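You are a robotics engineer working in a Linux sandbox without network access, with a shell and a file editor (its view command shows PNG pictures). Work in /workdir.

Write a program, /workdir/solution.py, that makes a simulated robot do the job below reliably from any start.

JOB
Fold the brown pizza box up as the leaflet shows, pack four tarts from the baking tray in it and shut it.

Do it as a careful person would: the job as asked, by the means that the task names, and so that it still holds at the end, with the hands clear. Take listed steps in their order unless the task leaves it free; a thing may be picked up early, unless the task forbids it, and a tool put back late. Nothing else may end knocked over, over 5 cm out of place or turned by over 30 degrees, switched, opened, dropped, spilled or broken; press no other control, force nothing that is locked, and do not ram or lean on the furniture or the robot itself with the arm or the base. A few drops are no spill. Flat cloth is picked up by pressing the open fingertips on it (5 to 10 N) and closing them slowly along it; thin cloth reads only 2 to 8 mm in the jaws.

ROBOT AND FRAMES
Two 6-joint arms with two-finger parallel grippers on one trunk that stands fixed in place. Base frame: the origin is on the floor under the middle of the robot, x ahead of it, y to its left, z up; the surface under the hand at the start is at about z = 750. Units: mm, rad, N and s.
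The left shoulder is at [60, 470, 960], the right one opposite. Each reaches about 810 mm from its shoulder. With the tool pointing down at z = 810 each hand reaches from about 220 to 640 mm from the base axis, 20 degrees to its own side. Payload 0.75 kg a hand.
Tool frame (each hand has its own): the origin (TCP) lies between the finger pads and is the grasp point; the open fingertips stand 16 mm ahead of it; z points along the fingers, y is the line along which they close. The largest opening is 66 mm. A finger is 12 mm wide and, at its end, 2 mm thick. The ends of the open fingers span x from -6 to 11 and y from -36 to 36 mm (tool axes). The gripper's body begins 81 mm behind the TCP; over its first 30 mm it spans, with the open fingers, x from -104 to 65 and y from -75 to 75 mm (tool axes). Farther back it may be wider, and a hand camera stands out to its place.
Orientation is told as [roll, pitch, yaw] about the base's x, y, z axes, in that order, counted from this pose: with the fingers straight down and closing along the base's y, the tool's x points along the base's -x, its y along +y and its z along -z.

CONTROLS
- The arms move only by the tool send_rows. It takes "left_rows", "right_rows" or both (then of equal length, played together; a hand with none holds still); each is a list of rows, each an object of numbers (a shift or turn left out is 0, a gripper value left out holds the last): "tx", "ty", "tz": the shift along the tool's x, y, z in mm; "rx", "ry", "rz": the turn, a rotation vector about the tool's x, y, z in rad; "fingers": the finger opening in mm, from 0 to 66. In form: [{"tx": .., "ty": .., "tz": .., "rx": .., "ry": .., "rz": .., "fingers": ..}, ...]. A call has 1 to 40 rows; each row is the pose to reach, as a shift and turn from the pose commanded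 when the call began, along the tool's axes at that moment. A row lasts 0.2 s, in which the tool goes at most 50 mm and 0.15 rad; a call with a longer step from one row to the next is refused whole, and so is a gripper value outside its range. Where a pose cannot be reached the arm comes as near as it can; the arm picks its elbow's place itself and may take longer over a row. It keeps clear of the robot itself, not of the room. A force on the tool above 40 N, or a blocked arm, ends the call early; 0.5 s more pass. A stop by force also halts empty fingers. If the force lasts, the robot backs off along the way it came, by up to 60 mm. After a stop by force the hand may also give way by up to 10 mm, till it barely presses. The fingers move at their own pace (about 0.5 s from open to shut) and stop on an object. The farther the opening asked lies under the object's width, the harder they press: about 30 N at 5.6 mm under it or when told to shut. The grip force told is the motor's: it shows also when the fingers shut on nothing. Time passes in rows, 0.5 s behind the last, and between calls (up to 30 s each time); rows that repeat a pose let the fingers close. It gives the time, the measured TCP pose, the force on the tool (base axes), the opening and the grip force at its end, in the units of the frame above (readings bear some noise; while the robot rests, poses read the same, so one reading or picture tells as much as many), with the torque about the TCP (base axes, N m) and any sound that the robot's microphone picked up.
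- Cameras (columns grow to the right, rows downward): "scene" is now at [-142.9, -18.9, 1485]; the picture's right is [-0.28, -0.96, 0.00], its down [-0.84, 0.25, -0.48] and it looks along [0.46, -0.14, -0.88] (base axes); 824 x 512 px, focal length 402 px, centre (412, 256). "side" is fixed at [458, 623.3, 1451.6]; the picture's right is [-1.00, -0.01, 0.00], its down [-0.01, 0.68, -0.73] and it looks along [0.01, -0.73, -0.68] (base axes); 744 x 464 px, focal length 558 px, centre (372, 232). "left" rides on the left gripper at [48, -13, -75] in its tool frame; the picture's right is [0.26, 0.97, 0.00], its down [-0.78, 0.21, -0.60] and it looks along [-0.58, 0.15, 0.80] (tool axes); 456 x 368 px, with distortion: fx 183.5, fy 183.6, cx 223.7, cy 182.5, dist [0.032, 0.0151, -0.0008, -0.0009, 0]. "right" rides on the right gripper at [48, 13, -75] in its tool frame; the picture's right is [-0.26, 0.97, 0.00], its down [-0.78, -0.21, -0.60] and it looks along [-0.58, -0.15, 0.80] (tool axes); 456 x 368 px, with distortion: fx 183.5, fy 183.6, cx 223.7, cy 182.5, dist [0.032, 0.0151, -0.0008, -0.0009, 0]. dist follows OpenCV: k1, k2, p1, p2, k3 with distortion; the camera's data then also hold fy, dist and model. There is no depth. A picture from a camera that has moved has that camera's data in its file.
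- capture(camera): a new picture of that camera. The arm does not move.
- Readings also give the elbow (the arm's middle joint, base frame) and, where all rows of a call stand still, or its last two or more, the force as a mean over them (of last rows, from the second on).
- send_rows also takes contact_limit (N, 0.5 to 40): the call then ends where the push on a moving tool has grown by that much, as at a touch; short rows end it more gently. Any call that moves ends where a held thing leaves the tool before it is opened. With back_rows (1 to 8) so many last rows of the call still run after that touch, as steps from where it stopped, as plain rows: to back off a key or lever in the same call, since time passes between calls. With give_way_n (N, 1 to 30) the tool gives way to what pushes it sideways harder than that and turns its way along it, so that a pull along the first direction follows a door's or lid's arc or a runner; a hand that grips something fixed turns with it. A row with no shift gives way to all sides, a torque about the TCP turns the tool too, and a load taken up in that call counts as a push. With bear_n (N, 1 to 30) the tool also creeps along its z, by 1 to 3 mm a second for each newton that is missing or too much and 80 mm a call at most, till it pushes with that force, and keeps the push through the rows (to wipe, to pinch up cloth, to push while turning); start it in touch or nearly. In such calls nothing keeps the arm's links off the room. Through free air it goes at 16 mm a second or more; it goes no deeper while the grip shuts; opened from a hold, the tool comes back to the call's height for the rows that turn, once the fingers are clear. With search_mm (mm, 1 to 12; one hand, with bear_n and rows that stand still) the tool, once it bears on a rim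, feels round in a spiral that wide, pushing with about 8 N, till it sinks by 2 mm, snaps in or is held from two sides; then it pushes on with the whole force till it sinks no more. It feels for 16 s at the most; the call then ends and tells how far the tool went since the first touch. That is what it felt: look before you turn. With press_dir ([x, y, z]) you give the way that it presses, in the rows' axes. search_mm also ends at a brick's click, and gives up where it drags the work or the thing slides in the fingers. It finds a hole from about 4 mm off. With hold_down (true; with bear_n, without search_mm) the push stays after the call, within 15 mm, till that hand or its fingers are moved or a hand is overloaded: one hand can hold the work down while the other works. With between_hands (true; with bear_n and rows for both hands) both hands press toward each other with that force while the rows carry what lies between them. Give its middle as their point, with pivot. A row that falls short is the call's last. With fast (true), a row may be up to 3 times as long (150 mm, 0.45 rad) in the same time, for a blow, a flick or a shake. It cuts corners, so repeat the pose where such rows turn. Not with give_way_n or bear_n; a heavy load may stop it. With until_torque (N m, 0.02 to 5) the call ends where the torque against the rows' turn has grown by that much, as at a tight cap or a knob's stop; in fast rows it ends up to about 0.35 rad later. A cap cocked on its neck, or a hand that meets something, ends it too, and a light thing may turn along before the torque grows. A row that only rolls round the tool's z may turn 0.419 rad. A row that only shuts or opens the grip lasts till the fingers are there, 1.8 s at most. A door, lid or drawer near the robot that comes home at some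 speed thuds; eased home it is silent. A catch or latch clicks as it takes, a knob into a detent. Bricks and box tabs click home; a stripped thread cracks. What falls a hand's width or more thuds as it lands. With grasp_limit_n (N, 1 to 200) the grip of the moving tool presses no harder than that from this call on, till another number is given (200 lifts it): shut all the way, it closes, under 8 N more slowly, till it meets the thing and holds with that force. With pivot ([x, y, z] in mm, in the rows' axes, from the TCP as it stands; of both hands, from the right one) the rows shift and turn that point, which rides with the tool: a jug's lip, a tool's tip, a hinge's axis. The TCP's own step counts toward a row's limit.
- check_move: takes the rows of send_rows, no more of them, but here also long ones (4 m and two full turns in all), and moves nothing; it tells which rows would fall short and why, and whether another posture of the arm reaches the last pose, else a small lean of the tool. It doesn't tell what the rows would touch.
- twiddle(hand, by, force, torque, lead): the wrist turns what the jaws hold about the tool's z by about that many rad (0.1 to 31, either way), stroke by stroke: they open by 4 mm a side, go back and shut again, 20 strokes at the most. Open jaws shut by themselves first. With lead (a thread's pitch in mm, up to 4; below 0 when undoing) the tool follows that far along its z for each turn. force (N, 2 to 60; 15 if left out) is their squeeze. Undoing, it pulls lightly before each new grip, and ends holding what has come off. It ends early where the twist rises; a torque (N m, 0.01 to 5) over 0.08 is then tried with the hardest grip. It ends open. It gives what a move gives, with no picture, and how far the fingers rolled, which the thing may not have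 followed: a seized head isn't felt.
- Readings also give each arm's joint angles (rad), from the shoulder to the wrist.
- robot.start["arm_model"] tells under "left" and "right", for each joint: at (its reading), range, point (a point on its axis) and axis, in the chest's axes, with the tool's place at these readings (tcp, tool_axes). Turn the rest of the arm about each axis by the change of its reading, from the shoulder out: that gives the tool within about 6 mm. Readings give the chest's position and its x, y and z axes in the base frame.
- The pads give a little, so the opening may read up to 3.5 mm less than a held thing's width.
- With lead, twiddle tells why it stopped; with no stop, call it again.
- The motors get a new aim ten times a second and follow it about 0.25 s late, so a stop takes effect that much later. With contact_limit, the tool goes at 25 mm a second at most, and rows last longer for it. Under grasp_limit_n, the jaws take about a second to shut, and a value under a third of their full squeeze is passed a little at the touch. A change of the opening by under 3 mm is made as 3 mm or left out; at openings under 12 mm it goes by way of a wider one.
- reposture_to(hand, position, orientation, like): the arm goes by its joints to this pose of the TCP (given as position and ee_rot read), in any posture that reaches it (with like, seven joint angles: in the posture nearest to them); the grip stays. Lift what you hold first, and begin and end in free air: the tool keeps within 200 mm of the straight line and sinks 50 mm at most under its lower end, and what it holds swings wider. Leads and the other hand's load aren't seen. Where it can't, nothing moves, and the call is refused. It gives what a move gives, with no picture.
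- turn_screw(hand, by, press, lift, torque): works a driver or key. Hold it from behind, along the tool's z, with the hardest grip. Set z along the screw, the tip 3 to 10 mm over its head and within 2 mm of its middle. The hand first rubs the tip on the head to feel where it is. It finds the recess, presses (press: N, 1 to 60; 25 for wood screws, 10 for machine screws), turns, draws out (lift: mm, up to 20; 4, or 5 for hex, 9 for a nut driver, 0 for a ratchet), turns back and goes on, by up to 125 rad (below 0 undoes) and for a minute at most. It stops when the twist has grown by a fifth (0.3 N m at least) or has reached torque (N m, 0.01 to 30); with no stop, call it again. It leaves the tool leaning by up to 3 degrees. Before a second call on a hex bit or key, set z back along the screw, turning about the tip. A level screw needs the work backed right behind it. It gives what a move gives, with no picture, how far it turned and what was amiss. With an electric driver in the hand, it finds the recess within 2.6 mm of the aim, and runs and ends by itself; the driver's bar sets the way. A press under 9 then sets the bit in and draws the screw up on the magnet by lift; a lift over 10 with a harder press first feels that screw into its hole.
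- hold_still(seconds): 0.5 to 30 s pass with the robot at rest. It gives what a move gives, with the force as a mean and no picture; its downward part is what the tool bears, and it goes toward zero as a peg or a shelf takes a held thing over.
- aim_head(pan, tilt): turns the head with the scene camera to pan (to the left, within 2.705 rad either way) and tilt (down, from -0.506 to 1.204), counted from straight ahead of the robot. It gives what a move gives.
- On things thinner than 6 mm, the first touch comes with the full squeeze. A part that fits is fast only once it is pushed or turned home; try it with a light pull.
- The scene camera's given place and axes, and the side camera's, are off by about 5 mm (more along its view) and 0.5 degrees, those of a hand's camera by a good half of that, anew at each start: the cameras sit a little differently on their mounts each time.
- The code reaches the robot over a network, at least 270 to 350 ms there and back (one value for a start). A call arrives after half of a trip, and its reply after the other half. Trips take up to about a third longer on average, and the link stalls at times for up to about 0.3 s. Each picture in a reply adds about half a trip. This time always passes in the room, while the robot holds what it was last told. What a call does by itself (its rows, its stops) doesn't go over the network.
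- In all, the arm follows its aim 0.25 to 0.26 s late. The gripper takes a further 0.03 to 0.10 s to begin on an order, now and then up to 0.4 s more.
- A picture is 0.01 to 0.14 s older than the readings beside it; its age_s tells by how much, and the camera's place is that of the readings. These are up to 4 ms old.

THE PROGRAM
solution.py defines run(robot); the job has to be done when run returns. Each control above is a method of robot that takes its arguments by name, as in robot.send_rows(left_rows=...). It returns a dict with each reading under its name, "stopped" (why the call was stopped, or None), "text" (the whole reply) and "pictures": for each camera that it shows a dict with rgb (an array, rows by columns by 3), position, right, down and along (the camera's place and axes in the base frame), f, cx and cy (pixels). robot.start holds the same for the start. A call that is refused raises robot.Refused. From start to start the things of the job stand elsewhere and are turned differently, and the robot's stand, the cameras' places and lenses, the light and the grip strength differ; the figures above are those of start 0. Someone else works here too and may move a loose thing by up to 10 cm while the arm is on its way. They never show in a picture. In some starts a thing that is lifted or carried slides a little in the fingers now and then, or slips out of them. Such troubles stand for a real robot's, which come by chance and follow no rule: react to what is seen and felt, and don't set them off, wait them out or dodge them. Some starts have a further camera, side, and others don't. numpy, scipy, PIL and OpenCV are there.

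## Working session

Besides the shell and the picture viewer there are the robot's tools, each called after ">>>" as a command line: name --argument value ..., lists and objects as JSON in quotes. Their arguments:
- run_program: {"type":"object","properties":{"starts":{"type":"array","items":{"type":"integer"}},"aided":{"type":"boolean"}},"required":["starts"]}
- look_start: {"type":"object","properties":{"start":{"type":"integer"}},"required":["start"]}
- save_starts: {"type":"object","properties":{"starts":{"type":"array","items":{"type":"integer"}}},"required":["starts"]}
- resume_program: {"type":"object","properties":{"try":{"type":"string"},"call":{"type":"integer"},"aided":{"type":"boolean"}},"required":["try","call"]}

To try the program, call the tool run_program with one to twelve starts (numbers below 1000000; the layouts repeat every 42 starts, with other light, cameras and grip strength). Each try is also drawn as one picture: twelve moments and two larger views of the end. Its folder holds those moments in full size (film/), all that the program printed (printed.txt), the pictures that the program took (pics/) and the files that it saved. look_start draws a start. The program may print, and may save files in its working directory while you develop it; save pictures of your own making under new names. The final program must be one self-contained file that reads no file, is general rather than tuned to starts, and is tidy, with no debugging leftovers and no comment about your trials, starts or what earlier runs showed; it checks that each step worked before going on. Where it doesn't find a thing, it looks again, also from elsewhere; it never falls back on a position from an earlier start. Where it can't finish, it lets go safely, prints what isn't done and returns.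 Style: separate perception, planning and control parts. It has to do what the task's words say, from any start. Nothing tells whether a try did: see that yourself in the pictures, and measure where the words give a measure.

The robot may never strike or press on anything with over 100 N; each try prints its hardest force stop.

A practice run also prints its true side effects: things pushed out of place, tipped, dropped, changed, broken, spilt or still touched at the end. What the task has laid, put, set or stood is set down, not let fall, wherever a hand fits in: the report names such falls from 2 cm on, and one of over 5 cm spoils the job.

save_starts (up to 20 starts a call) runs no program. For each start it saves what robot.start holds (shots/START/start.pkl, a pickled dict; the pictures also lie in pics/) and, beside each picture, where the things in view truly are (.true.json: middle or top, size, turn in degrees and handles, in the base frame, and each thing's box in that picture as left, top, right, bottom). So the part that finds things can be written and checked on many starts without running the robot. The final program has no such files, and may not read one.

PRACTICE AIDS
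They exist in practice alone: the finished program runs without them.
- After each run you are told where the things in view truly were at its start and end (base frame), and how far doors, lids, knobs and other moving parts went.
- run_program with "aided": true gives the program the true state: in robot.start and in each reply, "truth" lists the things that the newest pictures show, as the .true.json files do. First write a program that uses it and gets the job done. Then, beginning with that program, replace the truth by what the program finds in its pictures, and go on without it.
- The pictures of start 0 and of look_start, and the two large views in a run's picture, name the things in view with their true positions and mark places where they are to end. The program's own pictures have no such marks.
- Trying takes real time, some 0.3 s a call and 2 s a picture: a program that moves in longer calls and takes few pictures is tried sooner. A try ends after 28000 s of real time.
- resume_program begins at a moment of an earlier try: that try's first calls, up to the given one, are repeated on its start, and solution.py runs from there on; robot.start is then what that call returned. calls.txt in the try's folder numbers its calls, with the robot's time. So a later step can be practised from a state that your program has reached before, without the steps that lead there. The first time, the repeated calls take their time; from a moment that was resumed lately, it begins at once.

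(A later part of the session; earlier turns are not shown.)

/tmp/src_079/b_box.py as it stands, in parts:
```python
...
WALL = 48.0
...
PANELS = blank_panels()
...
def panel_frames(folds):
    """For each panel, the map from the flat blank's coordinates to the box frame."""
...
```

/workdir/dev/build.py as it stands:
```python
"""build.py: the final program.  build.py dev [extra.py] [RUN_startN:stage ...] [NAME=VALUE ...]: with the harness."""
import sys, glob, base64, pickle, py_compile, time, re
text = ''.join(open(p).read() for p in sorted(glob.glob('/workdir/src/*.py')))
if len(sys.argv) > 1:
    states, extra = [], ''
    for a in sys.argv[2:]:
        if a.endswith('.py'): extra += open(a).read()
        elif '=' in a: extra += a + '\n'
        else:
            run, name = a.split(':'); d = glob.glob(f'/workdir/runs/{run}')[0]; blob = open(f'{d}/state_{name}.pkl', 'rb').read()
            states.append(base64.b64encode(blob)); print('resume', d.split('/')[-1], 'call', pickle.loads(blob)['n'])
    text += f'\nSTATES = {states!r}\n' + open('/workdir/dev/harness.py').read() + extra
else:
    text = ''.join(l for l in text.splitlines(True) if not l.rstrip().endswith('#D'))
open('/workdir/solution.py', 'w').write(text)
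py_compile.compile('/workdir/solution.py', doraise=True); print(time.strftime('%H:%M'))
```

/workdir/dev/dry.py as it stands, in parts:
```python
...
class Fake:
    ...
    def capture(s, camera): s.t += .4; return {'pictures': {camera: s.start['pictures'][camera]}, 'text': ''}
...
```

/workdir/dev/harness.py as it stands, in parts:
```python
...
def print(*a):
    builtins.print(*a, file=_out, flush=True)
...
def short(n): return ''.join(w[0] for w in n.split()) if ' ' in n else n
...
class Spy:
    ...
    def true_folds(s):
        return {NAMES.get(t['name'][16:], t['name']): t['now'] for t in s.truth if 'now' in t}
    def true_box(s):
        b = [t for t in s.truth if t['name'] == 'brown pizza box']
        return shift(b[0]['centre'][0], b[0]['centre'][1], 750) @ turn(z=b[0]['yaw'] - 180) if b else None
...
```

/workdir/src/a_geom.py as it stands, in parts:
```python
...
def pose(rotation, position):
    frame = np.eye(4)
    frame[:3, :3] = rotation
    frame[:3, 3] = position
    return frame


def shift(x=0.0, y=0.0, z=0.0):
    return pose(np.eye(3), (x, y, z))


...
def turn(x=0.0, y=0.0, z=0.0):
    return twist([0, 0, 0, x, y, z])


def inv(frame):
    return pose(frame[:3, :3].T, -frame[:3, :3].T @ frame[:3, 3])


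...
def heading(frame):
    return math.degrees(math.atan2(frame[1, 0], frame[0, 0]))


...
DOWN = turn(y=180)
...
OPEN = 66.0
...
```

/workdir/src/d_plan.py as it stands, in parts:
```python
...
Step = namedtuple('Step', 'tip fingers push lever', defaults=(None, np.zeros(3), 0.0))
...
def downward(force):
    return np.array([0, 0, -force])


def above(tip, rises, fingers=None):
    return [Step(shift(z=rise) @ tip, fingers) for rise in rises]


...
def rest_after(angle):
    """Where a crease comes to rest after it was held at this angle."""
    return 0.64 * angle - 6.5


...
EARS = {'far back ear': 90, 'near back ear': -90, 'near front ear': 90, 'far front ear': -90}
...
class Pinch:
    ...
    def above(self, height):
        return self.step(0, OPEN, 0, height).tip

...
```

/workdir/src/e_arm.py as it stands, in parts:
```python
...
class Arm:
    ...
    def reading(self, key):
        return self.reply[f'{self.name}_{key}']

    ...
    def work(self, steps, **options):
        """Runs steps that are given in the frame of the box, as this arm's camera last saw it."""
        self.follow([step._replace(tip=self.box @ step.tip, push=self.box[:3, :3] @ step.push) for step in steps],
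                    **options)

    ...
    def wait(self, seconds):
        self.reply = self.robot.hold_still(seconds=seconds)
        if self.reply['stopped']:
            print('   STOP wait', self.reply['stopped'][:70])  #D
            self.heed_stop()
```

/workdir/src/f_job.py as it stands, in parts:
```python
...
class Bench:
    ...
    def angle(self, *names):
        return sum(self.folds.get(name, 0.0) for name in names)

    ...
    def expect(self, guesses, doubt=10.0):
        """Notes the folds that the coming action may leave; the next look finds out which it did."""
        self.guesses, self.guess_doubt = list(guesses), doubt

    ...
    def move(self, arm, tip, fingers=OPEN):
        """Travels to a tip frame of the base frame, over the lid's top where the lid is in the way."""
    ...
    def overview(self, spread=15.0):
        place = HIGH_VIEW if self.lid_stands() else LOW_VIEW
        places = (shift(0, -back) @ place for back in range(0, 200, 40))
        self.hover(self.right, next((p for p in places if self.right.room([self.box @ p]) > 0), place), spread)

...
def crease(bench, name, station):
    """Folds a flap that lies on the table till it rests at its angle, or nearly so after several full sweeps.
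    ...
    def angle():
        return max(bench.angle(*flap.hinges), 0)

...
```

```bash
cd /workdir; for d in runs/080_start*; do grep -h EAR $d/out.txt | sed "s/^EAR/${d#*start}/"; done | sort -k3,3 -k2,2 | sed 's/ z \[[^]]*\]//' ; grep -H TROUBLE runs/080_start*/out.txt | cut -c10-220
```

```text
25 fbe v0 from 0 slips [-9 -10 -10] ear 140 side 86 F [-5 0 4] w2.0
3 fbe v0 from 0 slips [-7 -7 -7] ear 144 side 84 F [-4 -2 6] w2.1
5 fbe v0 from 0 slips [-8 -12 -15] ear 135 side 86 F [-3 -0 1] w2.1
20 ffe v0 from 0 slips [4 4 5] ear 146 side 85 F [-3 -2 3] w2.2
24 ffe v0 from 0 slips [3 3 3] ear 147 side 84 F [-4 -1 2] w2.0
18 nbe v0 from 0 slips [0 0 0] ear 150 side 72 F [2 1 0] w0.0
18 nbe v0 from 0 slips [1 1 1] ear 148 side 82 F [3 -0 1] w2.1
18 nbe v0 from 45 slips [0 -1 -1] ear 138 side 69 F [3 -0 -2] w0.0
18 nbe v0 from 51 slips [-1 0 0] ear 149 side 79 F [3 1 0] w2.1
21 nbe v0 from 0 slips [4 5 6] ear 144 side 85 F [2 -0 -0] w2.2
22 nbe v0 from 0 slips [4 5 6] ear 144 side 85 F [1 0 -0] w2.2
54 nbe v0 from 0 slips [2 2 3] ear 147 side 82 F [3 1 2] w2.2
23 nfe v0 from 0 slips [-4 -4 -4] ear 145 side 86 F [3 2 3] w2.3
30 nfe v0 from 0 slips [-3 -4 -5] ear 145 side 83 F [2 3 0] w2.1
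47 nfe v0 from 0 slips [-5 -9 -14] ear 136 side 80 F [4 2 2] w2.0
47 nfe v0 from 77 slips [1 0 -1] ear 148 side 83 F [3 -1 4] w2.0
20 fbe v1 from 0 slips [1 1 2] ear 150 side 86 F [-3 -1 4] w2.3
24 fbe v1 from 0 slips [0 0 -1] ear 149 side 86 F [-2 -0 2] w2.3
23 ffe v1 from 0 slips [-1 -1 0] ear 151 side 85 F [-4 -3 3] w2.3
30 ffe v1 from 0 slips [0 -1 0] ear 150 side 84 F [-3 -0 4] w2.3
47 ffe v1 from 0 slips [2 1 20] ear 124 side 75 F [-5 -2 2] w2.3
47 ffe v1 from 73 slips [-2 4 11] ear 138 side 76 F [-4 -2 2] w2.0
25 nbe v1 from 0 slips [1 1 3] ear 147 side 91 F [3 1 1] w2.2
3 nbe v1 from 0 slips [-1 -1 0] ear 147 side 81 F [2 0 2] w2.2
5 nbe v1 from 0 slips [3 5 7] ear 143 side 88 F [1 -0 2] w2.5
18 nfe v1 from 0 slips [1 0 -1] ear 148 side 81 F [2 2 -1] w2.2
21 nfe v1 from 0 slips [0 0 -1] ear 149 side 85 F [2 2 1] w2.3
22 nfe v1 from 0 slips [0 -1 0] ear 149 side 85 F [2 3 2] w2.6
54 nfe v1 from 0 slips [0 -1 -1] ear 149 side 82 F [2 2 2] w2.2
23 fbe v2 from 0 slips [0 1 1] ear 150 side 87 F [-3 -1 5] w2.6
30 fbe v2 from 0 slips [1 1 1] ear 150 side 86 F [-1 -1 4] w2.6
47 fbe v2 from 0 slips [1 0 -3] ear 147 side 87 F [-3 0 2] w3.0
18 ffe v2 from 0 slips [-1 -1 1] ear 148 side 81 F [-6 -1 1] w2.2
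18 ffe v2 from 78 slips [-1 -1 0] ear 150 side 79 F [-6 -1 2] w2.1
21 ffe v2 from 0 slips [-1 -2 0] ear 149 side 83 F [-3 -2 4] w2.1
22 ffe v2 from 0 slips [0 -1 0] ear 149 side 81 F [-2 -0 5] w2.2
54 ffe v2 from 0 slips [-1 -1 1] ear 150 side 82 F [-4 -1 1] w2.2
54 ffe v2 from 77 slips [-1 -1 0] ear 151 side 82 F [-3 -0 3] w2.2
20 nbe v2 from 0 slips [-1 -1 0] ear 150 side 82 F [2 1 -1] w2.3
24 nbe v2 from 0 slips [-2 -2 -1] ear 150 side 84 F [1 0 2] w2.3
25 nfe v2 from 0 slips [0 -22 -69] ear 80 side 92 F [3 1 1] w2.4
3 nfe v2 from 0 slips [1 1 1] ear 150 side 88 F [2 1 4] w3.5
5 nfe v2 from 0 slips [-1 0 1] ear 150 side 82 F [2 1 3] w2.1
5 nfe v2 from 76 slips [2 2 3] ear 153 side 84 F [2 2 6] w2.5
18 fbe v3 from 0 slips [1 1 1] ear 150 side 85 F [-3 -1 3] w2.2
21 fbe v3 from 0 slips [0 0 0] ear 150 side 85 F [-4 -2 4] w2.3
22 fbe v3 from 0 slips [1 1 0] ear 149 side 84 F [-3 -0 4] w2.4
54 fbe v3 from 0 slips [0 0 1] ear 150 side 85 F [-3 -1 6] w2.5
3 ffe v3 from 0 slips [0 0 1] ear 148 side 83 F [-3 0 4] w2.2
5 ffe v3 from 0 slips [2 1 23] ear 124 side 78 F [-3 -1 4] w2.2
5 ffe v3 from 71 slips [-2 -1 3] ear 146 side 77 F [-2 -1 4] w2.0
23 nbe v3 from 0 slips [0 0 1] ear 146 side 87 F [1 -1 6] w2.6
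30 nbe v3 from 0 slips [0 0 0] ear 149 side 86 F [1 -1 6] w2.9
47 nbe v3 from 0 slips [2 3 5] ear 146 side 88 F [1 -1 3] w3.3
20 nfe v3 from 0 slips [0 0 0] ear 150 side 88 F [0 2 4] w3.1
24 nfe v3 from 0 slips [0 0 0] ear 149 side 86 F [1 2 4] w2.3
start18/out.txt:222 TROUBLE the near back ear does not stay in fold_ears:2015
start23/out.txt:67 TROUBLE the right arm was stopped in row 18 (right hand): the force on the tool passed its limit at 40 N (the readings are from after the stop); the commanded pinch:1574 < crease:1605 < fold_s
start24/out.txt:35 TROUBLE the right arm was stopped in row 4 (right hand): the force on the tool passed its limit at 40 N (the readings are from after the stop); the commanded  prise:1559 < crease:1602 < fold_s
start24/out.txt:133 TROUBLE the right arm was stopped in row 12 (right hand): the force on the tool passed its limit at 40 N (the readings are from after the stop); the commanded pinch:1574 < crease:1605 < fold_
start24/out.txt:155 TROUBLE the right arm was stopped in row 12 (right hand): the force on the tool passed its limit at 40 N (the readings are from after the stop); the commanded pinch:1574 < crease:1605 < fold_
start25/out.txt:224 TROUBLE the box is not where it was expected look:1420 < look:2160 < hover:1430 < overview:1438 < twist_ear:2253 < twist:2011 < fold_ears:2015
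start25/out.txt:234 TROUBLE the box or the tarts were not found scan:1385 < start_afresh:1461
start25/out.txt:242 TROUBLE the box or the tarts were not found scan:1385 < start_afresh:1461
start25/out.txt:250 TROUBLE the box or the tarts were not found scan:1385 < start_afresh:1461
start25/out.txt:258 TROUBLE the box or the tarts were not found scan:1385 < start_afresh:1461
start25/out.txt:266 TROUBLE the box or the tarts were not found scan:1385 < start_afresh:1461
start30/out.txt:116 TROUBLE the right arm was short of its goal pinch:1578 < crease:1605 < fold_sides:2003
start30/out.txt:156 TROUBLE the right arm was short of its goal pinch:1578 < crease:1605 < fold_sides:2003
start47/out.txt:73 TROUBLE the right arm was stopped in row 6 (right hand): the force on the tool passed its limit at 40 N (the readings are from after the stop); the commanded  pinch:1578 < crease:1605 < fold_s
start54/out.txt:28 TROUBLE the right arm was stopped in row 12 (right hand): the force on the tool passed its limit at 40 N (the readings are from after the stop); the commanded prise:1556 < crease:1602 < fold_s
```

```bash
cd /workdir && for s in 47 5 25; do echo "-- $s"; sed -n '/== stage 2/,$p' runs/080_start$s/out.txt | cut -c1-150 | sed 's/ z \[[^]]*\]//' | head -24; done; sed -n '/== stage 2/,$p' runs/080_start18/out.txt | cut -c1-150 | sed 's/ z \[[^]]*\]//' | head -30
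```

```text
-- 47
== stage 2 folding the ears call 176 t388
EAR fbe v2 from 0 slips [1 0 -3] ear 147 side 87 F [-3 0 2] w3.0
188 lookR 173/9 s2 [400 -317 -0] z2 T[393 -298 3] fbe=87(86)
EAR nbe v3 from 0 slips [2 3 5] ear 146 side 88 F [1 -1 3] w3.3
200 lookR 180/15 s2 [391 -319 5] z2 T[384 -300 8] nbe=86(85)
EAR nfe v0 from 0 slips [-5 -9 -14] ear 136 side 80 F [4 2 2] w2.0
212 searched -inf [381 -351 -11] T[373 -334 -7]
212 lookR 158/15 s0 [379 -351 -11] z1 T[373 -334 -7] nfe=86(77)
214 lookR 161/16 s0 [377 -352 -10] z1 T[373 -334 -7] nfe=86(77)
216 lookR 159/17 s0 [377 -352 -10] z1 T[373 -334 -7] nfe=77(77)
218 lookR 89/5 s1 [371 -348 -11] z2 T[373 -334 -7] 
222 lookR 179/12 s1 [425 -294 0] z2 T[418 -274 3] 
EAR nfe v0 from 77 slips [1 0 -1] ear 148 side 83 F [3 -1 4] w2.0
234 lookR 161/21 s2 [421 -309 -3] z2 T[415 -290 1] nfe=87(88)
EAR ffe v1 from 0 slips [2 1 20] ear 124 side 75 F [-5 -2 2] w2.3
246 searched -inf [441 -343 14] T[443 -332 21]
246 lookR 137/39 s2 [447 -352 18] z1 T[443 -332 21] fs=81(73) ffe=86(71)
248 lookR 143/36 s2 [452 -353 18] z1 T[443 -332 21] fs=80(73)
250 lookR 143/29 s1 [452 -353 18] z1 T[443 -332 21] ffe=73(?)
252 lookR 94/10 s1 [444 -353 18] z1 T[443 -332 21] 
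256 lookR 163/11 s1 [428 -294 0] z2 T[421 -274 4] 
EAR ffe v1 from 73 slips [-2 4 11] ear 138 side 76 F [-4 -2 2] w2.0
268 searched -inf [456 -320 14] T[450 -308 18]
268 lookR 157/18 s1 [454 -329 15] z2 T[450 -308 18] ffe=86(78)
-- 5
== stage 2 folding the ears call 155 t356
EAR fbe v0 from 0 slips [-8 -12 -15] ear 135 side 86 F [-3 -0 1] w2.1
167 searched -inf [425 -293 -10] T[422 -275 -9]
167 lookR 165/25 s0 [425 -299 -11] z0 T[422 -275 -9] fbe=87(79)
169 lookR 167/26 s1 [422 -298 -11] z1 T[422 -275 -9] fbe=87(79)
171 lookR 164/31 s0 [422 -298 -11] z1 T[422 -275 -9] fbe=79(79)
EAR nbe v1 from 0 slips [3 5 7] ear 143 side 88 F [1 -0 2] w2.5
183 lookR 171/9 s4 [401 -298 -5] z1 T[401 -276 -2] nbe=87(83)
EAR nfe v2 from 0 slips [-1 0 1] ear 150 side 82 F [2 1 3] w2.1
195 searched -inf [377 -334 -23] T[376 -311 -20]
195 lookR 156/16 s1 [375 -332 -22] z1 T[376 -311 -20] nfe=86(75)
197 lookR 159/18 s0 [374 -331 -22] z1 T[376 -311 -20] nfe=86(75)
199 lookR 160/22 s0 [374 -330 -22] z1 T[376 -311 -20] nfe=76(75)
201 lookR 110/12 s1 [370 -328 -22] z2 T[376 -311 -20] 
205 lookR 172/17 s0 [421 -294 -1] z1 T[419 -271 1] 
EAR nfe v2 from 76 slips [2 2 3] ear 153 side 84 F [2 2 6] w2.5
217 lookR 169/11 s2 [417 -311 -4] z1 T[416 -288 -2] nfe=87(90)
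EAR ffe v3 from 0 slips [2 1 23] ear 124 side 78 F [-3 -1 4] w2.2
229 searched -inf [443 -353 21] T[441 -333 21]
229 lookR 95/43 s1 [440 -357 19] z1 T[441 -333 21] fs=83(73) ffe=86(68)
231 lookR 139/40 s0 [444 -358 19] z1 T[441 -333 21] fs=83(73)
233 lookR 139/33 s0 [445 -358 19] z1 T[441 -333 21] fs=82(73) ffe=72(?)
235 lookR 93/3 s2 [442 -357 19] z2 T[441 -333 21] fs=81(73)
239 lookR 151/22 s0 [422 -291 -0] z1 T[419 -268 2] 
-- 25
== stage 2 folding the ears call 186 t511
EAR fbe v0 from 0 slips [-9 -10 -10] ear 140 side 86 F [-5 0 4] w2.0
198 lookR 151/42 s6 [467 -311 -7] z1 T[468 -310 -6] nbe=0(-10) fbe=86(82)
200 lookR 150/44 s0 [467 -312 -7] z1 T[468 -310 -6] nfe=0(-10) nbe=0(-10) fbe=81(82)
EAR nbe v1 from 0 slips [1 1 3] ear 147 side 91 F [3 1 1] w2.2
212 lookR 171/28 s2 [460 -305 -3] z2 T[461 -304 -2] nbe=86(86)
EAR nfe v2 from 0 slips [0 -22 -69] ear 80 side 92 F [3 1 1] w2.4
   TEXT 223 heard: thud, thud
224 searched -inf [384 -433 -3] T[-70 -312 -70]
Setback: the box is not where it was expected.
224 TROUBLE the box is not where it was expected look:1420 < look:2160 < hover:1430 < overview:1438 < twist_ear:2253 < twist:2011 < fold_ears:2015
230 scan 0.07 [248 -109 -10] T[-70 -312 -70]
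232 scan 0.07 [252 -115 -13] T[-70 -312 -70]
234 scan 0.07 [252 -115 -11] T[-70 -312 -70]
Setback: the box or the tarts were not found.
234 TROUBLE the box or the tarts were not found scan:1385 < start_afresh:1461
238 scan 0.07 [252 -143 -11] T[-70 -312 -70]
240 scan 0.07 [252 -147 -11] T[-70 -312 -70]
242 scan 0.05 [252 -157 -11] T[-70 -312 -70]
Setback: the box or the tarts were not found.
242 TROUBLE the box or the tarts were not found scan:1385 < start_afresh:1461
246 scan 0.07 [248 -143 -11] T[-70 -312 -70]
248 scan 0.07 [252 -125 -11] T[-70 -312 -70]
250 scan 0.05 [252 -153 -11] T[-70 -312 -70]
== stage 2 folding the ears call 174 t426
EAR fbe v3 from 0 slips [1 1 1] ear 150 side 85 F [-3 -1 3] w2.2
186 lookR 164/24 s0 [434 -330 2] z1 T[429 -330 2] fbe=87(88)
EAR nbe v0 from 0 slips [1 1 1] ear 148 side 82 F [3 -0 1] w2.1
198 lookR 161/27 s0 [434 -326 3] z1 T[429 -326 3] nbe=0(87)
EAR nbe v0 from 0 slips [0 0 0] ear 150 side 72 F [2 1 0] w0.0
210 lookR 135/34 s4 [434 -305 -1] z2 T[430 -300 -1] ns=80(72) nbe=45(90)
EAR nbe v0 from 45 slips [0 -1 -1] ear 138 side 69 F [3 -0 -2] w0.0
222 lookR 135/30 s3 [430 -285 -4] z1 T[426 -284 -3] ns=80(70) nbe=45(90)
Setback: the near back ear does not stay in.
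222 TROUBLE the near back ear does not stay in fold_ears:2015
228 scan 0.84 [430 -275 -4] T[426 -284 -3]
230 lookR 160/28 s1 [429 -286 -3] z2 T[426 -284 -3] ns=79(70) nbe=51(90)
232 searched -0.47 [425 -276 -3] T[426 -284 -3]
232 lookR 69/28 s0 [423 -283 -4] z1 T[426 -284 -3] ns=78(70) nbe=51(90)
236 lookR 173/26 s1 [464 -319 0] z1 T[461 -317 1] nbe=51(89)
EAR nbe v0 from 51 slips [-1 0 0] ear 149 side 79 F [3 1 0] w2.1
248 lookR 175/22 s1 [459 -317 1] z1 T[456 -316 1] nbe=87(90)
EAR nfe v1 from 0 slips [1 0 -1] ear 148 side 81 F [2 2 -1] w2.2
260 lookR 164/17 s1 [454 -325 -3] z1 T[451 -323 -3] nfe=87(86)
EAR ffe v2 from 0 slips [-1 -1 1] ear 148 side 81 F [-6 -1 1] w2.2
272 searched -inf [474 -339 9] T[474 -345 11]
272 lookR 167/18 s1 [478 -346 11] z1 T[474 -345 11] ffe=86(80)
274 lookR 146/26 s1 [478 -346 11] z1 T[474 -345 11] 
276 lookR 150/20 s1 [478 -346 11] z1 T[474 -345 11] ffe=78(80)
EAR ffe v2 from 78 slips [-1 -1 0] ear 150 side 79 F [-6 -1 2] w2.1
288 lookR 160/18 s3 [491 -355 17] z2 T[488 -353 18] ffe=86(85)
== DONE call 288 t700
real 389 s
```

```bash
cd /workdir && cat > dev/y2.py <<'E'
#            lean, t0, t1, force, push, regrips, fork
VARIANTS = [(7, 1.5, 5, 20, 2, (), None), (5, 1.5, 8, 7, 1, (), None), (5, 1, 5, 20, 2, (50, 100), None), (5, 1, 8, 20, 0, (), 5.0)]
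def ear_pose(name, side_angle, angle, tilt, radius=30.0, depth=15.0):
    side = PANELS[name].parent
    x, y = PANELS[side].crease[0], PANELS[name].crease[1]
    upright = shift(x, y + math.copysign(radius, y), WALL - depth) @ turn(z=EARS[name]) @ DOWN
    grip = panel_frames({side: side_angle, name: angle})[name] @ inv(panel_frames({side: 90})[name]) @ upright
    return shift(*grip[:3, 3]) @ turn(x=math.copysign(tilt, y)) @ pose(grip[:3, :3], (0, 0, 0))
def twist_ear(bench, name, push, goal=150.0):
    lean, t0, t1, force, push, regrips, fork = VARIANTS[V]
    side = PANELS[name].parent; s0 = bench.angle(side)
    def grip(angle, on=0):
        return ear_pose(name, s0 - lean, angle, on * np.interp(angle, (start, start + 15, goal), (0, t0, t1)))
    arm, start, rest = bench.right, bench.angle(name), rest_after(goal)
    top = goal + (10 if fork else 0)
    bench.move(arm, arm.box @ shift(z=45) @ grip(start), 44.0)
    bench.expect({name: angle} for angle in (start, 45, rest))
    h0 = heading(bench.robot.true_box()); ts = bench.robot.true_folds().get(side, -99)
    arm.work(above(grip(start), (20, 5, 0, 0)) + [Step(grip(start), fork or 0.0)] * 2, grasp_limit_n=force)
    log = []
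    def note():
        bench.robot.capture(camera='scene'); tf = bench.robot.true_folds()
        log.append('%.0f/%.0f/%.0f' % (heading(bench.robot.true_box()) - h0, tf.get(name, -99), tf.get(side, -99)))
    note(); last = start
    for stop in [s for s in (50, 100, 125) if s > start + 15] + [top]:
        arm.work([Step(grip(angle, 1), None, downward(push)) for angle in np.linspace(last, stop, int((stop - last) / 7.5) + 2)[1:]])
        if stop in regrips:
            arm.grip([12.0, 0.0])
        note(); last = stop
    arm.wait(4); note()
    held, before = arm.reading('width') > 1, bench.box
    arm.work([Step(grip(top, 1), 12.0)] + [Step(grip(angle, 1)) for angle in np.linspace(top, rest, 8)[1:]] + [Step(grip(rest), 24.0)] * 2
             + above(grip(rest), (10,)) + above(grip(rest), (30, 55), OPEN))
    note()
    print('EAR', short(name), 'v%d' % V, 'from %.0f side %.0f(%.0f)' % (start, s0, ts), ' '.join(log))
    if held:
        bench.expect([{name: angle} for angle in ((start, rest - 3) if start < 40 else (rest - 3,))], 2)
    bench.overview()
    slip = abs(heading(inv(before) @ bench.box))
    if slip > 8 and bench.angle(name) > start + 10:
        bench.expect([{name: max(rest_after(goal - slip) - 3, start)}], 2)
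        bench.overview(2)
E
cat > dev/y2b.py <<'E'
V = int(abs(1e3 * 0)) 
E
python3 dev/build.py dev dev/y2.py 080_start47:2 080_start25:2 080_start23:2 PEEK=False MAX_TROUBLES=2 LAST=2 V=0 && python3 dev/dry.py 5 v | grep -E "EAR|sim|Trace|Error"
```

```text
resume 080_start47 call 176
resume 080_start25 call 186
resume 080_start23 call 194
08:00
5 EAR fbe v0 from 0 side 83(-0) 0/-99/-0 0/-99/-0 0/-99/-0 0/-99/-0 0/-99/-0 0/-99/-0 0/-99/-0
5 EAR nbe v0 from 0 side 82(-0) 0/0/-0 0/0/-0 0/0/-0 0/0/-0 0/0/-0 0/0/-0 0/0/-0
5 EAR nfe v0 from 0 side 82(-0) 0/-0/-0 0/-0/-0 0/-0/-0 0/-0/-0 0/-0/-0 0/-0/-0 0/-0/-0
5 EAR ffe v0 from 0 side 83(-0) 0/-99/-0 0/-99/-0 0/-99/-0 0/-99/-0 0/-99/-0 0/-99/-0 0/-99/-0
5 sim time 120
```

```bash
cd /workdir && sed -i "s/^    lean, t0, t1, force, push, regrips, fork = VARIANTS\[V\]/    V = (int(bench.robot.start['left_position'][0] * 10) + list(EARS).index(name)) % 4\n    lean, t0, t1, force, push, regrips, fork = VARIANTS[V]/" dev/y2.py && python3 dev/build.py dev dev/y2.py PEEK=False MAX_TROUBLES=6 LAST=2 && python3 dev/dry.py 5 v | grep -E "EAR|sim|Trace|Error"
```

```text
08:00
5 EAR fbe v0 from 0 side 93(-0) 0/-99/-0 0/-99/-0 0/-99/-0 0/-99/-0 0/-99/-0 0/-99/-0 0/-99/-0
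5 EAR nbe v1 from 0 side 93(-0) 0/0/-0 0/0/-0 0/0/-0 0/0/-0 0/0/-0 0/0/-0 0/0/-0
5 EAR nfe v2 from 0 side 93(-0) 0/-0/-0 0/-0/-0 0/-0/-0 0/-0/-0 0/-0/-0 0/-0/-0 0/-0/-0
5 EAR ffe v3 from 0 side 93(-0) 0/-99/-0 0/-99/-0 0/-99/-0 0/-99/-0 0/-99/-0 0/-99/-0 0/-99/-0
5 sim time 366
```

>>> run_program --starts '[5,47,89,131,23,65,107,25,67,109,18,3]' --aided true

```text
start 5: the program ran to its end; ended at 510 s after 233 calls; force stops 0; side effects: none; picture: runs/081_start5/film.png
truly, at the start (base frame, mm): brown pizza box middle [415.0, -205.0, 751.0], turned 157.0 degrees; tart middle [436.0, 130.0, 764.0], turned -126.0 degrees; brown pizza box inside top [414.0, -206.0, 753.0], turned 157.0 degrees; tart middle [427.0, 47.0, 764.0], turned -176.0 degrees; tart middle [511.0, 38.0, 764.0], turned 84.0 degrees; tart middle [519.0, 122.0, 764.0], turned 134.0 degrees; brown pizza box right side middle [313.0, -161.0, 751.0], turned to -0.0 degrees (shut 90.0, open 0.0); brown pizza box right front ear middle [360.0, -53.0, 751.0], turned to -0.0 degrees (shut 90.0, open 0.0); brown pizza box right back ear middle [268.0, -267.0, 751.0], turned to 0.0 degrees (shut 90.0, open 0.0); brown pizza box front wall middle [461.0, -98.0, 751.0], turned to -0.0 degrees (shut 90.0, open 0.0); brown pizza box back wall middle [369.0, -311.0, 751.0], turned to -0.0 degrees (shut 90.0, open 0.0); baking tray middle [473.0, 84.0, 754.0], turned 84.0 degrees; brown pizza box wall top middle [471.0, -73.0, 751.0], turned to -0.0 degrees (shut 90.0, open 0.0); brown pizza box inner wall middle [482.0, -48.0, 751.0], turned to 0.0 degrees (shut 90.0, open 0.0); brown pizza box left side middle [517.0, -248.0, 751.0], turned to -0.0 degrees (shut 90.0, open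 0.0); brown pizza box right lid wing middle [232.0, -376.0, 751.0], turned to 0.0 degrees (shut 90.0, open 0.0)
truly, at the end (base frame, mm): brown pizza box middle [436.0, -358.0, 752.0], turned -156.0 degrees; tart middle [436.0, 130.0, 764.0], turned -126.0 degrees; brown pizza box inside top [436.0, -360.0, 753.0], turned -156.0 degrees; tart middle [427.0, 47.0, 764.0], turned -176.0 degrees; tart middle [511.0, 38.0, 764.0], turned 84.0 degrees; tart middle [519.0, 122.0, 764.0], turned 134.0 degrees; brown pizza box right back ear middle [412.0, -468.0, 782.0], turned to 84.3 degrees (shut 90.0, open 0.0); brown pizza box left back ear middle [537.0, -411.0, 784.0], turned to 86.6 degrees (shut 90.0, open 0.0); brown pizza box back wall middle [483.0, -464.0, 752.0], turned to -0.0 degrees (shut 90.0, open 0.0); brown pizza box right side middle [351.0, -396.0, 775.0], turned to 74.8 degrees (shut 90.0, open 0.0); brown pizza box lid middle [528.0, -565.0, 751.0], turned to 0.0 degrees (shut 90.0, open 0.0); brown pizza box left side middle [523.0, -319.0, 774.0], turned to 68.1 degrees (shut 90.0, open 0.0); brown pizza box right lid wing middle [437.0, -609.0, 752.0], turned to 0.1 degrees (shut 90.0, open 0.0); brown pizza box left lid wing middle [621.0, -526.0, 752.0], turned to 0.1 degrees (shut 90.0, open 0.0); brown pizza box right front ear middle [336.0, -296.0, 782.0], turned to 72.1 degrees (shut 90.0, open 0.0); red towel middle [416.0, 390.0, 771.0], its own corners [[446.0, 441.0, 751.0], [460.0, 327.0, 751.0], [414.0, 352.0, 787.0], [389.0, 496.0, 751.0]], 27% lying open
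truly, parts that move: brown pizza box right side turns from 90 (shut) to 0 (open) degrees: -0 at the start, -0 to 140 on the way, 74.8 at the end; brown pizza box right front ear turns from 90 (shut) to 0 (open) degrees: -0 at the start, -11.5 to 147.2 on the way, 72.1 at the end; brown pizza box right back ear turns from 90 (shut) to 0 (open) degrees: 0 at the start, -11.4 to 145.6 on the way, 84.3 at the end; brown pizza box front wall turns from 90 (shut) to 0 (open) degrees: -0 at the start, -0 to 1.7 on the way, 0.3 at the end; brown pizza box back wall turns from 90 (shut) to 0 (open) degrees: -0 at the start, -2 to 1.3 on the way, -0 at the end; brown pizza box wall top turns from 90 (shut) to 0 (open) degrees: -0 at the start, -0 to -0 on the way, 0 at the end; brown pizza box inner wall turns from 90 (shut) to 0 (open) degrees: 0 at the start, 0 to 0 on the way, -0 at the end; brown pizza box left side turns from 90 (shut) to 0 (open) degrees: -0 at the start, -0 to 139.8 on the way, 68.1 at the end

start 47: the program ran to its end; ended at 662 s after 292 calls; force stops 0; side effects: none; picture: runs/081_start47/film.png
truly, at the start (base frame, mm): brown pizza box middle [415.0, -205.0, 751.0], turned 157.0 degrees; tart middle [436.0, 130.0, 764.0], turned -126.0 degrees; brown pizza box inside top [414.0, -206.0, 753.0], turned 157.0 degrees; tart middle [427.0, 47.0, 764.0], turned -176.0 degrees; tart middle [511.0, 38.0, 764.0], turned 84.0 degrees; tart middle [519.0, 122.0, 764.0], turned 134.0 degrees; baking tray middle [473.0, 84.0, 754.0], turned 84.0 degrees; brown pizza box right front ear middle [360.0, -53.0, 751.0], turned to -0.0 degrees (shut 90.0, open 0.0); brown pizza box back wall middle [369.0, -311.0, 751.0],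 turned to -0.0 degrees (shut 90.0, open 0.0); brown pizza box right side middle [313.0, -161.0, 751.0], turned to -0.0 degrees (shut 90.0, open 0.0); brown pizza box right back ear middle [268.0, -267.0, 751.0], turned to 0.0 degrees (shut 90.0, open 0.0); brown pizza box inner wall middle [482.0, -48.0, 751.0], turned to 0.0 degrees (shut 90.0, open 0.0); brown pizza box left side middle [517.0, -248.0, 751.0], turned to -0.0 degrees (shut 90.0, open 0.0); brown pizza box wall top middle [471.0, -73.0, 751.0], turned to -0.0 degrees (shut 90.0, open 0.0); brown pizza box left back ear middle [471.0, -354.0, 751.0], turned to 0.0 degrees (shut 90.0, open 0.0); brown pizza box front wall middle [461.0, -98.0, 751.0], turned to -0.0 degrees (shut 90.0, open 0.0)
truly, at the end (base frame, mm): brown pizza box middle [425.0, -354.0, 752.0], turned -156.0 degrees; tart middle [436.0, 130.0, 764.0], turned -126.0 degrees; brown pizza box inside top [426.0, -355.0, 753.0], turned -156.0 degrees; tart middle [427.0, 47.0, 764.0], turned -176.0 degrees; tart middle [511.0, 38.0, 764.0], turned 84.0 degrees; tart middle [519.0, 122.0, 764.0], turned 134.0 degrees; brown pizza box right back ear middle [398.0, -464.0, 784.0], turned to 86.0 degrees (shut 90.0, open 0.0); brown pizza box left back ear middle [526.0, -409.0, 783.0], turned to 83.2 degrees (shut 90.0, open 0.0); brown pizza box back wall middle [472.0, -459.0, 752.0], turned to -0.0 degrees (shut 90.0, open 0.0); brown pizza box right side middle [338.0, -392.0, 774.0], turned to 68.4 degrees (shut 90.0, open 0.0); brown pizza box left side middle [512.0, -315.0, 774.0], turned to 70.6 degrees (shut 90.0, open 0.0); brown pizza box lid middle [517.0, -560.0, 751.0], turned to 0.0 degrees (shut 90.0, open 0.0); brown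 pizza box right front ear middle [323.0, -294.0, 784.0], turned to 74.1 degrees (shut 90.0, open 0.0); brown pizza box left front ear middle [448.0, -234.0, 783.0], turned to 66.2 degrees (shut 90.0, open 0.0); brown pizza box right lid wing middle [426.0, -604.0, 752.0], turned to 0.1 degrees (shut 90.0, open 0.0); brown pizza box left lid wing middle [610.0, -523.0, 752.0], turned to 0.2 degrees (shut 90.0, open 0.0)
truly, parts that move: brown pizza box right front ear turns from 90 (shut) to 0 (open) degrees: -0 at the start, -8 to 146.5 on the way, 74.1 at the end; brown pizza box back wall turns from 90 (shut) to 0 (open) degrees: -0 at the start, -0.9 to 0.6 on the way, -0 at the end; brown pizza box right side turns from 90 (shut) to 0 (open) degrees: -0 at the start, -0 to 138.4 on the way, 68.4 at the end; brown pizza box right back ear turns from 90 (shut) to 0 (open) degrees: 0 at the start, -8 to 147.6 on the way, 86 at the end; brown pizza box inner wall turns from 90 (shut) to 0 (open) degrees: 0 at the start, -0.1 to 0 on the way, -0 at the end; brown pizza box left side turns from 90 (shut) to 0 (open) degrees: -0 at the start, -0 to 138.7 on the way, 70.6 at the end; brown pizza box wall top turns from 90 (shut) to 0 (open) degrees: -0 at the start, -0 to -0 on the way, 0 at the end; brown pizza box left back ear turns from 90 (shut) to 0 (open) degrees: 0 at the start, -8.7 to 142.8 on the way, 83.2 at the end

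start 89: the program ran to its end; ended at 555 s after 246 calls; force stops 0; side effects: none; picture: runs/081_start89/film.png
truly, at the start (base frame, mm): brown pizza box middle [415.0, -205.0, 751.0], turned 157.0 degrees; tart middle [436.0, 130.0, 764.0], turned -126.0 degrees; brown pizza box inside top [414.0, -206.0, 753.0], turned 157.0 degrees; tart middle [427.0, 47.0, 764.0], turned -176.0 degrees; tart middle [511.0, 38.0, 764.0], turned 84.0 degrees; tart middle [519.0, 122.0, 764.0], turned 134.0 degrees; brown pizza box right side middle [313.0, -161.0, 751.0], turned to -0.0 degrees (shut 90.0, open 0.0); brown pizza box back wall middle [369.0, -311.0, 751.0], turned to -0.0 degrees (shut 90.0, open 0.0); brown pizza box right back ear middle [268.0, -267.0, 751.0], turned to 0.0 degrees (shut 90.0, open 0.0); baking tray middle [473.0, 84.0, 754.0], turned 84.0 degrees; brown pizza box right front ear middle [360.0, -53.0, 751.0], turned to -0.0 degrees (shut 90.0, open 0.0); brown pizza box left side middle [517.0, -248.0, 751.0], turned to -0.0 degrees (shut 90.0, open 0.0); brown pizza box front wall middle [461.0, -98.0, 751.0], turned to -0.0 degrees (shut 90.0, open 0.0); brown pizza box left back ear middle [471.0, -354.0, 751.0], turned to 0.0 degrees (shut 90.0, open 0.0); brown pizza box wall top middle [471.0, -73.0, 751.0], turned to -0.0 degrees (shut 90.0, open 0.0); brown pizza box lid middle [326.0, -413.0, 751.0], turned to -0.0 degrees (shut 90.0, open 0.0)
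truly, at the end (base frame, mm): brown pizza box middle [414.0, -329.0, 752.0], turned -162.0 degrees; tart middle [436.0, 130.0, 764.0], turned -126.0 degrees; brown pizza box inside top [414.0, -331.0, 753.0], turned -162.0 degrees; tart middle [427.0, 47.0, 764.0], turned -176.0 degrees; tart middle [511.0, 38.0, 764.0], turned 84.0 degrees; tart middle [519.0, 122.0, 764.0], turned 134.0 degrees; brown pizza box right back ear middle [377.0, -436.0, 783.0], turned to 85.3 degrees (shut 90.0, open 0.0); brown pizza box left back ear middle [510.0, -397.0, 783.0], turned to 76.6 degrees (shut 90.0, open 0.0); brown pizza box back wall middle [450.0, -439.0, 752.0], turned to -0.0 degrees (shut 90.0, open 0.0); brown pizza box right side middle [324.0, -358.0, 774.0], turned to 71.0 degrees (shut 90.0, open 0.0); brown pizza box left side middle [504.0, -300.0, 774.0], turned to 69.5 degrees (shut 90.0, open 0.0); brown pizza box lid middle [484.0, -544.0, 751.0], turned to 0.0 degrees (shut 90.0, open 0.0); brown pizza box right lid wing middle [389.0, -578.0, 752.0], turned to 0.0 degrees (shut 90.0, open 0.0); brown pizza box left lid wing middle [581.0, -516.0, 752.0], turned to 0.2 degrees (shut 90.0, open 0.0); brown pizza box right front ear middle [323.0, -264.0, 784.0], turned to 87.0 degrees (shut 90.0, open 0.0); brown pizza box left front ear middle [449.0, -212.0, 783.0], turned to 64.6 degrees (shut 90.0, open 0.0)
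truly, parts that move: brown pizza box right side turns from 90 (shut) to 0 (open) degrees: -0 at the start, -0 to 138.8 on the way, 71 at the end; brown pizza box back wall turns from 90 (shut) to 0 (open) degrees: -0 at the start, -1.2 to 0.7 on the way, -0 at the end; brown pizza box right back ear turns from 90 (shut) to 0 (open) degrees: 0 at the start, -8.8 to 147.1 on the way, 85.3 at the end; brown pizza box right front ear turns from 90 (shut) to 0 (open) degrees: -0 at the start, -8.8 to 151.2 on the way, 87 at the end; brown pizza box left side turns from 90 (shut) to 0 (open) degrees: -0 at the start, -0.1 to 139.4 on the way, 69.5 at the end; brown pizza box front wall turns from 90 (shut) to 0 (open) degrees: -0 at the start, -0 to 1 on the way, 0.3 at the end; brown pizza box left back ear turns from 90 (shut) to 0 (open) degrees: 0 at the start, -7.2 to 143 on the way, 76.6 at the end; brown pizza box wall top turns from 90 (shut) to 0 (open) degrees: -0 at the start, -0.1 to -0 on the way, -0 at the end

start 131: the program ran to its end; ended at 604 s after 267 calls; force stops 0; side effects: none; picture: runs/081_start131/film.png
truly, at the start (base frame, mm): brown pizza box middle [415.0, -205.0, 751.0], turned 157.0 degrees; tart middle [436.0, 130.0, 764.0], turned -126.0 degrees; brown pizza box inside top [414.0, -206.0, 753.0], turned 157.0 degrees; tart middle [427.0, 47.0, 764.0], turned -176.0 degrees; tart middle [511.0, 38.0, 764.0], turned 84.0 degrees; tart middle [519.0, 122.0, 764.0], turned 134.0 degrees; brown pizza box right side middle [313.0, -161.0, 751.0], turned to -0.0 degrees (shut 90.0, open 0.0); brown pizza box back wall middle [369.0, -311.0, 751.0], turned to -0.0 degrees (shut 90.0, open 0.0); brown pizza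 box right back ear middle [268.0, -267.0, 751.0], turned to 0.0 degrees (shut 90.0, open 0.0); brown pizza box left side middle [517.0, -248.0, 751.0], turned to -0.0 degrees (shut 90.0, open 0.0); brown pizza box front wall middle [461.0, -98.0, 751.0], turned to -0.0 degrees (shut 90.0, open 0.0); brown pizza box right front ear middle [360.0, -53.0, 751.0], turned to -0.0 degrees (shut 90.0, open 0.0); brown pizza box left back ear middle [471.0, -354.0, 751.0], turned to 0.0 degrees (shut 90.0, open 0.0); brown pizza box wall top middle [471.0, -73.0, 751.0], turned to -0.0 degrees (shut 90.0, open 0.0); brown pizza box lid middle [326.0, -413.0, 751.0], turned to -0.0 degrees (shut 90.0, open 0.0); brown pizza box right lid wing middle [232.0, -376.0, 751.0], turned to 0.0 degrees (shut 90.0, open 0.0)
truly, at the end (base frame, mm): brown pizza box middle [423.0, -360.0, 752.0], turned -156.0 degrees; tart middle [436.0, 130.0, 764.0], turned -126.0 degrees; brown pizza box inside top [424.0, -361.0, 753.0], turned -156.0 degrees; tart middle [427.0, 47.0, 764.0], turned -176.0 degrees; tart middle [511.0, 38.0, 764.0], turned 84.0 degrees; tart middle [519.0, 122.0, 764.0], turned 134.0 degrees; brown pizza box right back ear middle [397.0, -471.0, 783.0], turned to 84.0 degrees (shut 90.0, open 0.0); brown pizza box left back ear middle [524.0, -415.0, 783.0], turned to 83.0 degrees (shut 90.0, open 0.0); brown pizza box back wall middle [470.0, -465.0, 752.0], turned to -0.0 degrees (shut 90.0, open 0.0); brown pizza box lid middle [515.0, -566.0, 751.0], turned to 0.0 degrees (shut 90.0, open 0.0); brown pizza box right side middle [337.0, -398.0, 774.0], turned to 71.5 degrees (shut 90.0, open 0.0); brown pizza box left side middle [510.0, -321.0, 774.0],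 turned to 69.2 degrees (shut 90.0, open 0.0); brown pizza box right lid wing middle [424.0, -610.0, 752.0], turned to 0.1 degrees (shut 90.0, open 0.0); brown pizza box left lid wing middle [608.0, -528.0, 752.0], turned to 0.1 degrees (shut 90.0, open 0.0); brown pizza box right front ear middle [325.0, -302.0, 783.0], turned to 81.4 degrees (shut 90.0, open 0.0); red towel middle [416.0, 390.0, 771.0], its own corners [[446.0, 441.0, 751.0], [460.0, 327.0, 751.0], [414.0, 352.0, 787.0], [389.0, 496.0, 751.0]], 27% lying open
truly, parts that move: brown pizza box right side turns from 90 (shut) to 0 (open) degrees: -0 at the start, -0 to 136.5 on the way, 71.5 at the end; brown pizza box back wall turns from 90 (shut) to 0 (open) degrees: -0 at the start, -1.1 to 1.1 on the way, -0 at the end; brown pizza box right back ear turns from 90 (shut) to 0 (open) degrees: 0 at the start, -4 to 144.1 on the way, 84 at the end; brown pizza box left side turns from 90 (shut) to 0 (open) degrees: -0 at the start, -0 to 139.6 on the way, 69.2 at the end; brown pizza box front wall turns from 90 (shut) to 0 (open) degrees: -0 at the start, -0 to 1 on the way, 0.3 at the end; brown pizza box right front ear turns from 90 (shut) to 0 (open) degrees: -0 at the start, -4.1 to 150.1 on the way, 81.4 at the end; brown pizza box left back ear turns from 90 (shut) to 0 (open) degrees: 0 at the start, -7.6 to 146.1 on the way, 83 at the end; brown pizza box wall top turns from 90 (shut) to 0 (open) degrees: -0 at the start, -0.1 to -0 on the way, -0 at the end

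start 23: the program ran to its end; ended at 594 s after 248 calls; force stops 0; side effects: none; picture: runs/081_start23/film.png
truly, at the start (base frame, mm): brown pizza box middle [430.0, -298.0, 751.0], turned -163.0 degrees; tart middle [455.0, 122.0, 764.0], turned 34.0 degrees; brown pizza box inside top [431.0, -299.0, 753.0], turned -163.0 degrees; tart middle [378.0, 87.0, 764.0], turned -66.0 degrees; tart middle [413.0, 10.0, 764.0], turned -16.0 degrees; tart middle [489.0, 45.0, 764.0], turned 84.0 degrees; brown pizza box right front ear middle [290.0, -219.0, 751.0], turned to -0.0 degrees (shut 90.0, open 0.0); brown pizza box front wall middle [396.0, -187.0, 751.0], turned to -0.0 degrees (shut 90.0, open 0.0); brown pizza box wall top middle [387.0, -161.0, 751.0], turned to -0.0 degrees (shut 90.0, open 0.0); brown pizza box right side middle [325.0, -331.0, 751.0], turned to 0.0 degrees (shut 90.0, open 0.0); brown pizza box inner wall middle [379.0, -136.0, 751.0], turned to 0.0 degrees (shut 90.0, open 0.0); baking tray middle [434.0, 66.0, 754.0], turned -66.0 degrees; brown pizza box left front ear middle [500.0, -153.0, 751.0], turned to -0.0 degrees (shut 90.0, open 0.0); brown pizza box left side middle [536.0, -265.0, 751.0], turned to 0.0 degrees (shut 90.0, open 0.0); brown pizza box right back ear middle [359.0, -441.0, 751.0], turned to 0.0 degrees (shut 90.0, open 0.0); brown pizza box back wall middle [465.0, -408.0, 751.0], turned to -0.0 degrees (shut 90.0, open 0.0)
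truly, at the end (base frame, mm): brown pizza box middle [405.0, -263.0, 751.0], turned -172.0 degrees; tart middle [455.0, 122.0, 764.0], turned 34.0 degrees; brown pizza box inside top [406.0, -265.0, 753.0], turned -172.0 degrees; tart middle [378.0, 87.0, 764.0], turned -66.0 degrees; tart middle [413.0, 10.0, 764.0], turned -16.0 degrees; tart middle [489.0, 45.0, 764.0], turned 84.0 degrees; brown pizza box right back ear middle [354.0, -366.0, 779.0], turned to 74.3 degrees (shut 90.0, open 0.0); brown pizza box left back ear middle [486.0, -346.0, 783.0], turned to 79.0 degrees (shut 90.0, open 0.0); brown pizza box back wall middle [421.0, -378.0, 751.0], turned to -0.0 degrees (shut 90.0, open 0.0); brown pizza box right side middle [316.0, -275.0, 775.0], turned to 81.5 degrees (shut 90.0, open 0.0); brown pizza box lid middle [435.0, -487.0, 751.0], turned to 0.0 degrees (shut 90.0, open 0.0); brown pizza box right lid wing middle [336.0, -504.0, 752.0], turned to 0.2 degrees (shut 90.0, open 0.0); brown pizza box left side middle [499.0, -251.0, 774.0], turned to 71.4 degrees (shut 90.0, open 0.0); brown pizza box left lid wing middle [536.0, -477.0, 752.0], turned to 0.1 degrees (shut 90.0, open 0.0); brown pizza box right front ear middle [332.0, -180.0, 780.0], turned to 82.6 degrees (shut 90.0, open 0.0); red towel middle [416.0, 390.0, 771.0], its own corners [[446.0, 441.0, 751.0], [460.0, 327.0, 751.0], [414.0, 352.0, 787.0], [389.0, 496.0, 751.0]], 27% lying open
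truly, parts that move: brown pizza box right front ear turns from 90 (shut) to 0 (open) degrees: -0 at the start, -26.1 to 149.8 on the way, 82.6 at the end; brown pizza box front wall turns from 90 (shut) to 0 (open) degrees: -0 at the start, -0 to 0.6 on the way, 0.2 at the end; brown pizza box wall top turns from 90 (shut) to 0 (open) degrees: -0 at the start, -0 to -0 on the way, 0 at the end; brown pizza box right side turns from 90 (shut) to 0 (open) degrees: 0 at the start, 0 to 145.5 on the way, 81.5 at the end; brown pizza box inner wall turns from 90 (shut) to 0 (open) degrees: 0 at the start, 0 to 0 on the way, 0 at the end; brown pizza box left front ear turns from 90 (shut) to 0 (open) degrees: -0 at the start, -2.4 to 151.8 on the way, 87.9 at the end; brown pizza box left side turns from 90 (shut) to 0 (open) degrees: 0 at the start, 0 to 136.2 on the way, 71.4 at the end; brown pizza box right back ear turns from 90 (shut) to 0 (open) degrees: 0 at the start, -26 to 145.6 on the way, 74.3 at the end

start 65: the program ran to its end; ended at 526 s after 224 calls; force stops 0; side effects: none; picture: runs/081_start65/film.png
truly, at the start (base frame, mm): brown pizza box middle [430.0, -298.0, 751.0], turned -163.0 degrees; tart middle [455.0, 122.0, 764.0], turned 34.0 degrees; brown pizza box inside top [431.0, -299.0, 753.0], turned -163.0 degrees; tart middle [378.0, 87.0, 764.0], turned -66.0 degrees; tart middle [413.0, 11.0, 764.0], turned -16.0 degrees; tart middle [489.0, 45.0, 764.0], turned 84.0 degrees; brown pizza box back wall middle [465.0, -408.0, 751.0], turned to -0.0 degrees (shut 90.0, open 0.0); brown pizza box left side middle [536.0, -265.0, 751.0], turned to 0.0 degrees (shut 90.0, open 0.0); brown pizza box right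 side middle [325.0, -331.0, 751.0], turned to 0.0 degrees (shut 90.0, open 0.0); brown pizza box left back ear middle [570.0, -375.0, 751.0], turned to 0.0 degrees (shut 90.0, open 0.0); brown pizza box front wall middle [396.0, -187.0, 751.0], turned to -0.0 degrees (shut 90.0, open 0.0); brown pizza box right back ear middle [359.0, -441.0, 751.0], turned to 0.0 degrees (shut 90.0, open 0.0); brown pizza box wall top middle [387.0, -161.0, 751.0], turned to -0.0 degrees (shut 90.0, open 0.0); brown pizza box left front ear middle [501.0, -153.0, 751.0], turned to -0.0 degrees (shut 90.0, open 0.0); brown pizza box right front ear middle [290.0, -219.0, 751.0], turned to -0.0 degrees (shut 90.0, open 0.0); brown pizza box inner wall middle [379.0, -135.0, 751.0], turned to 0.0 degrees (shut 90.0, open 0.0)
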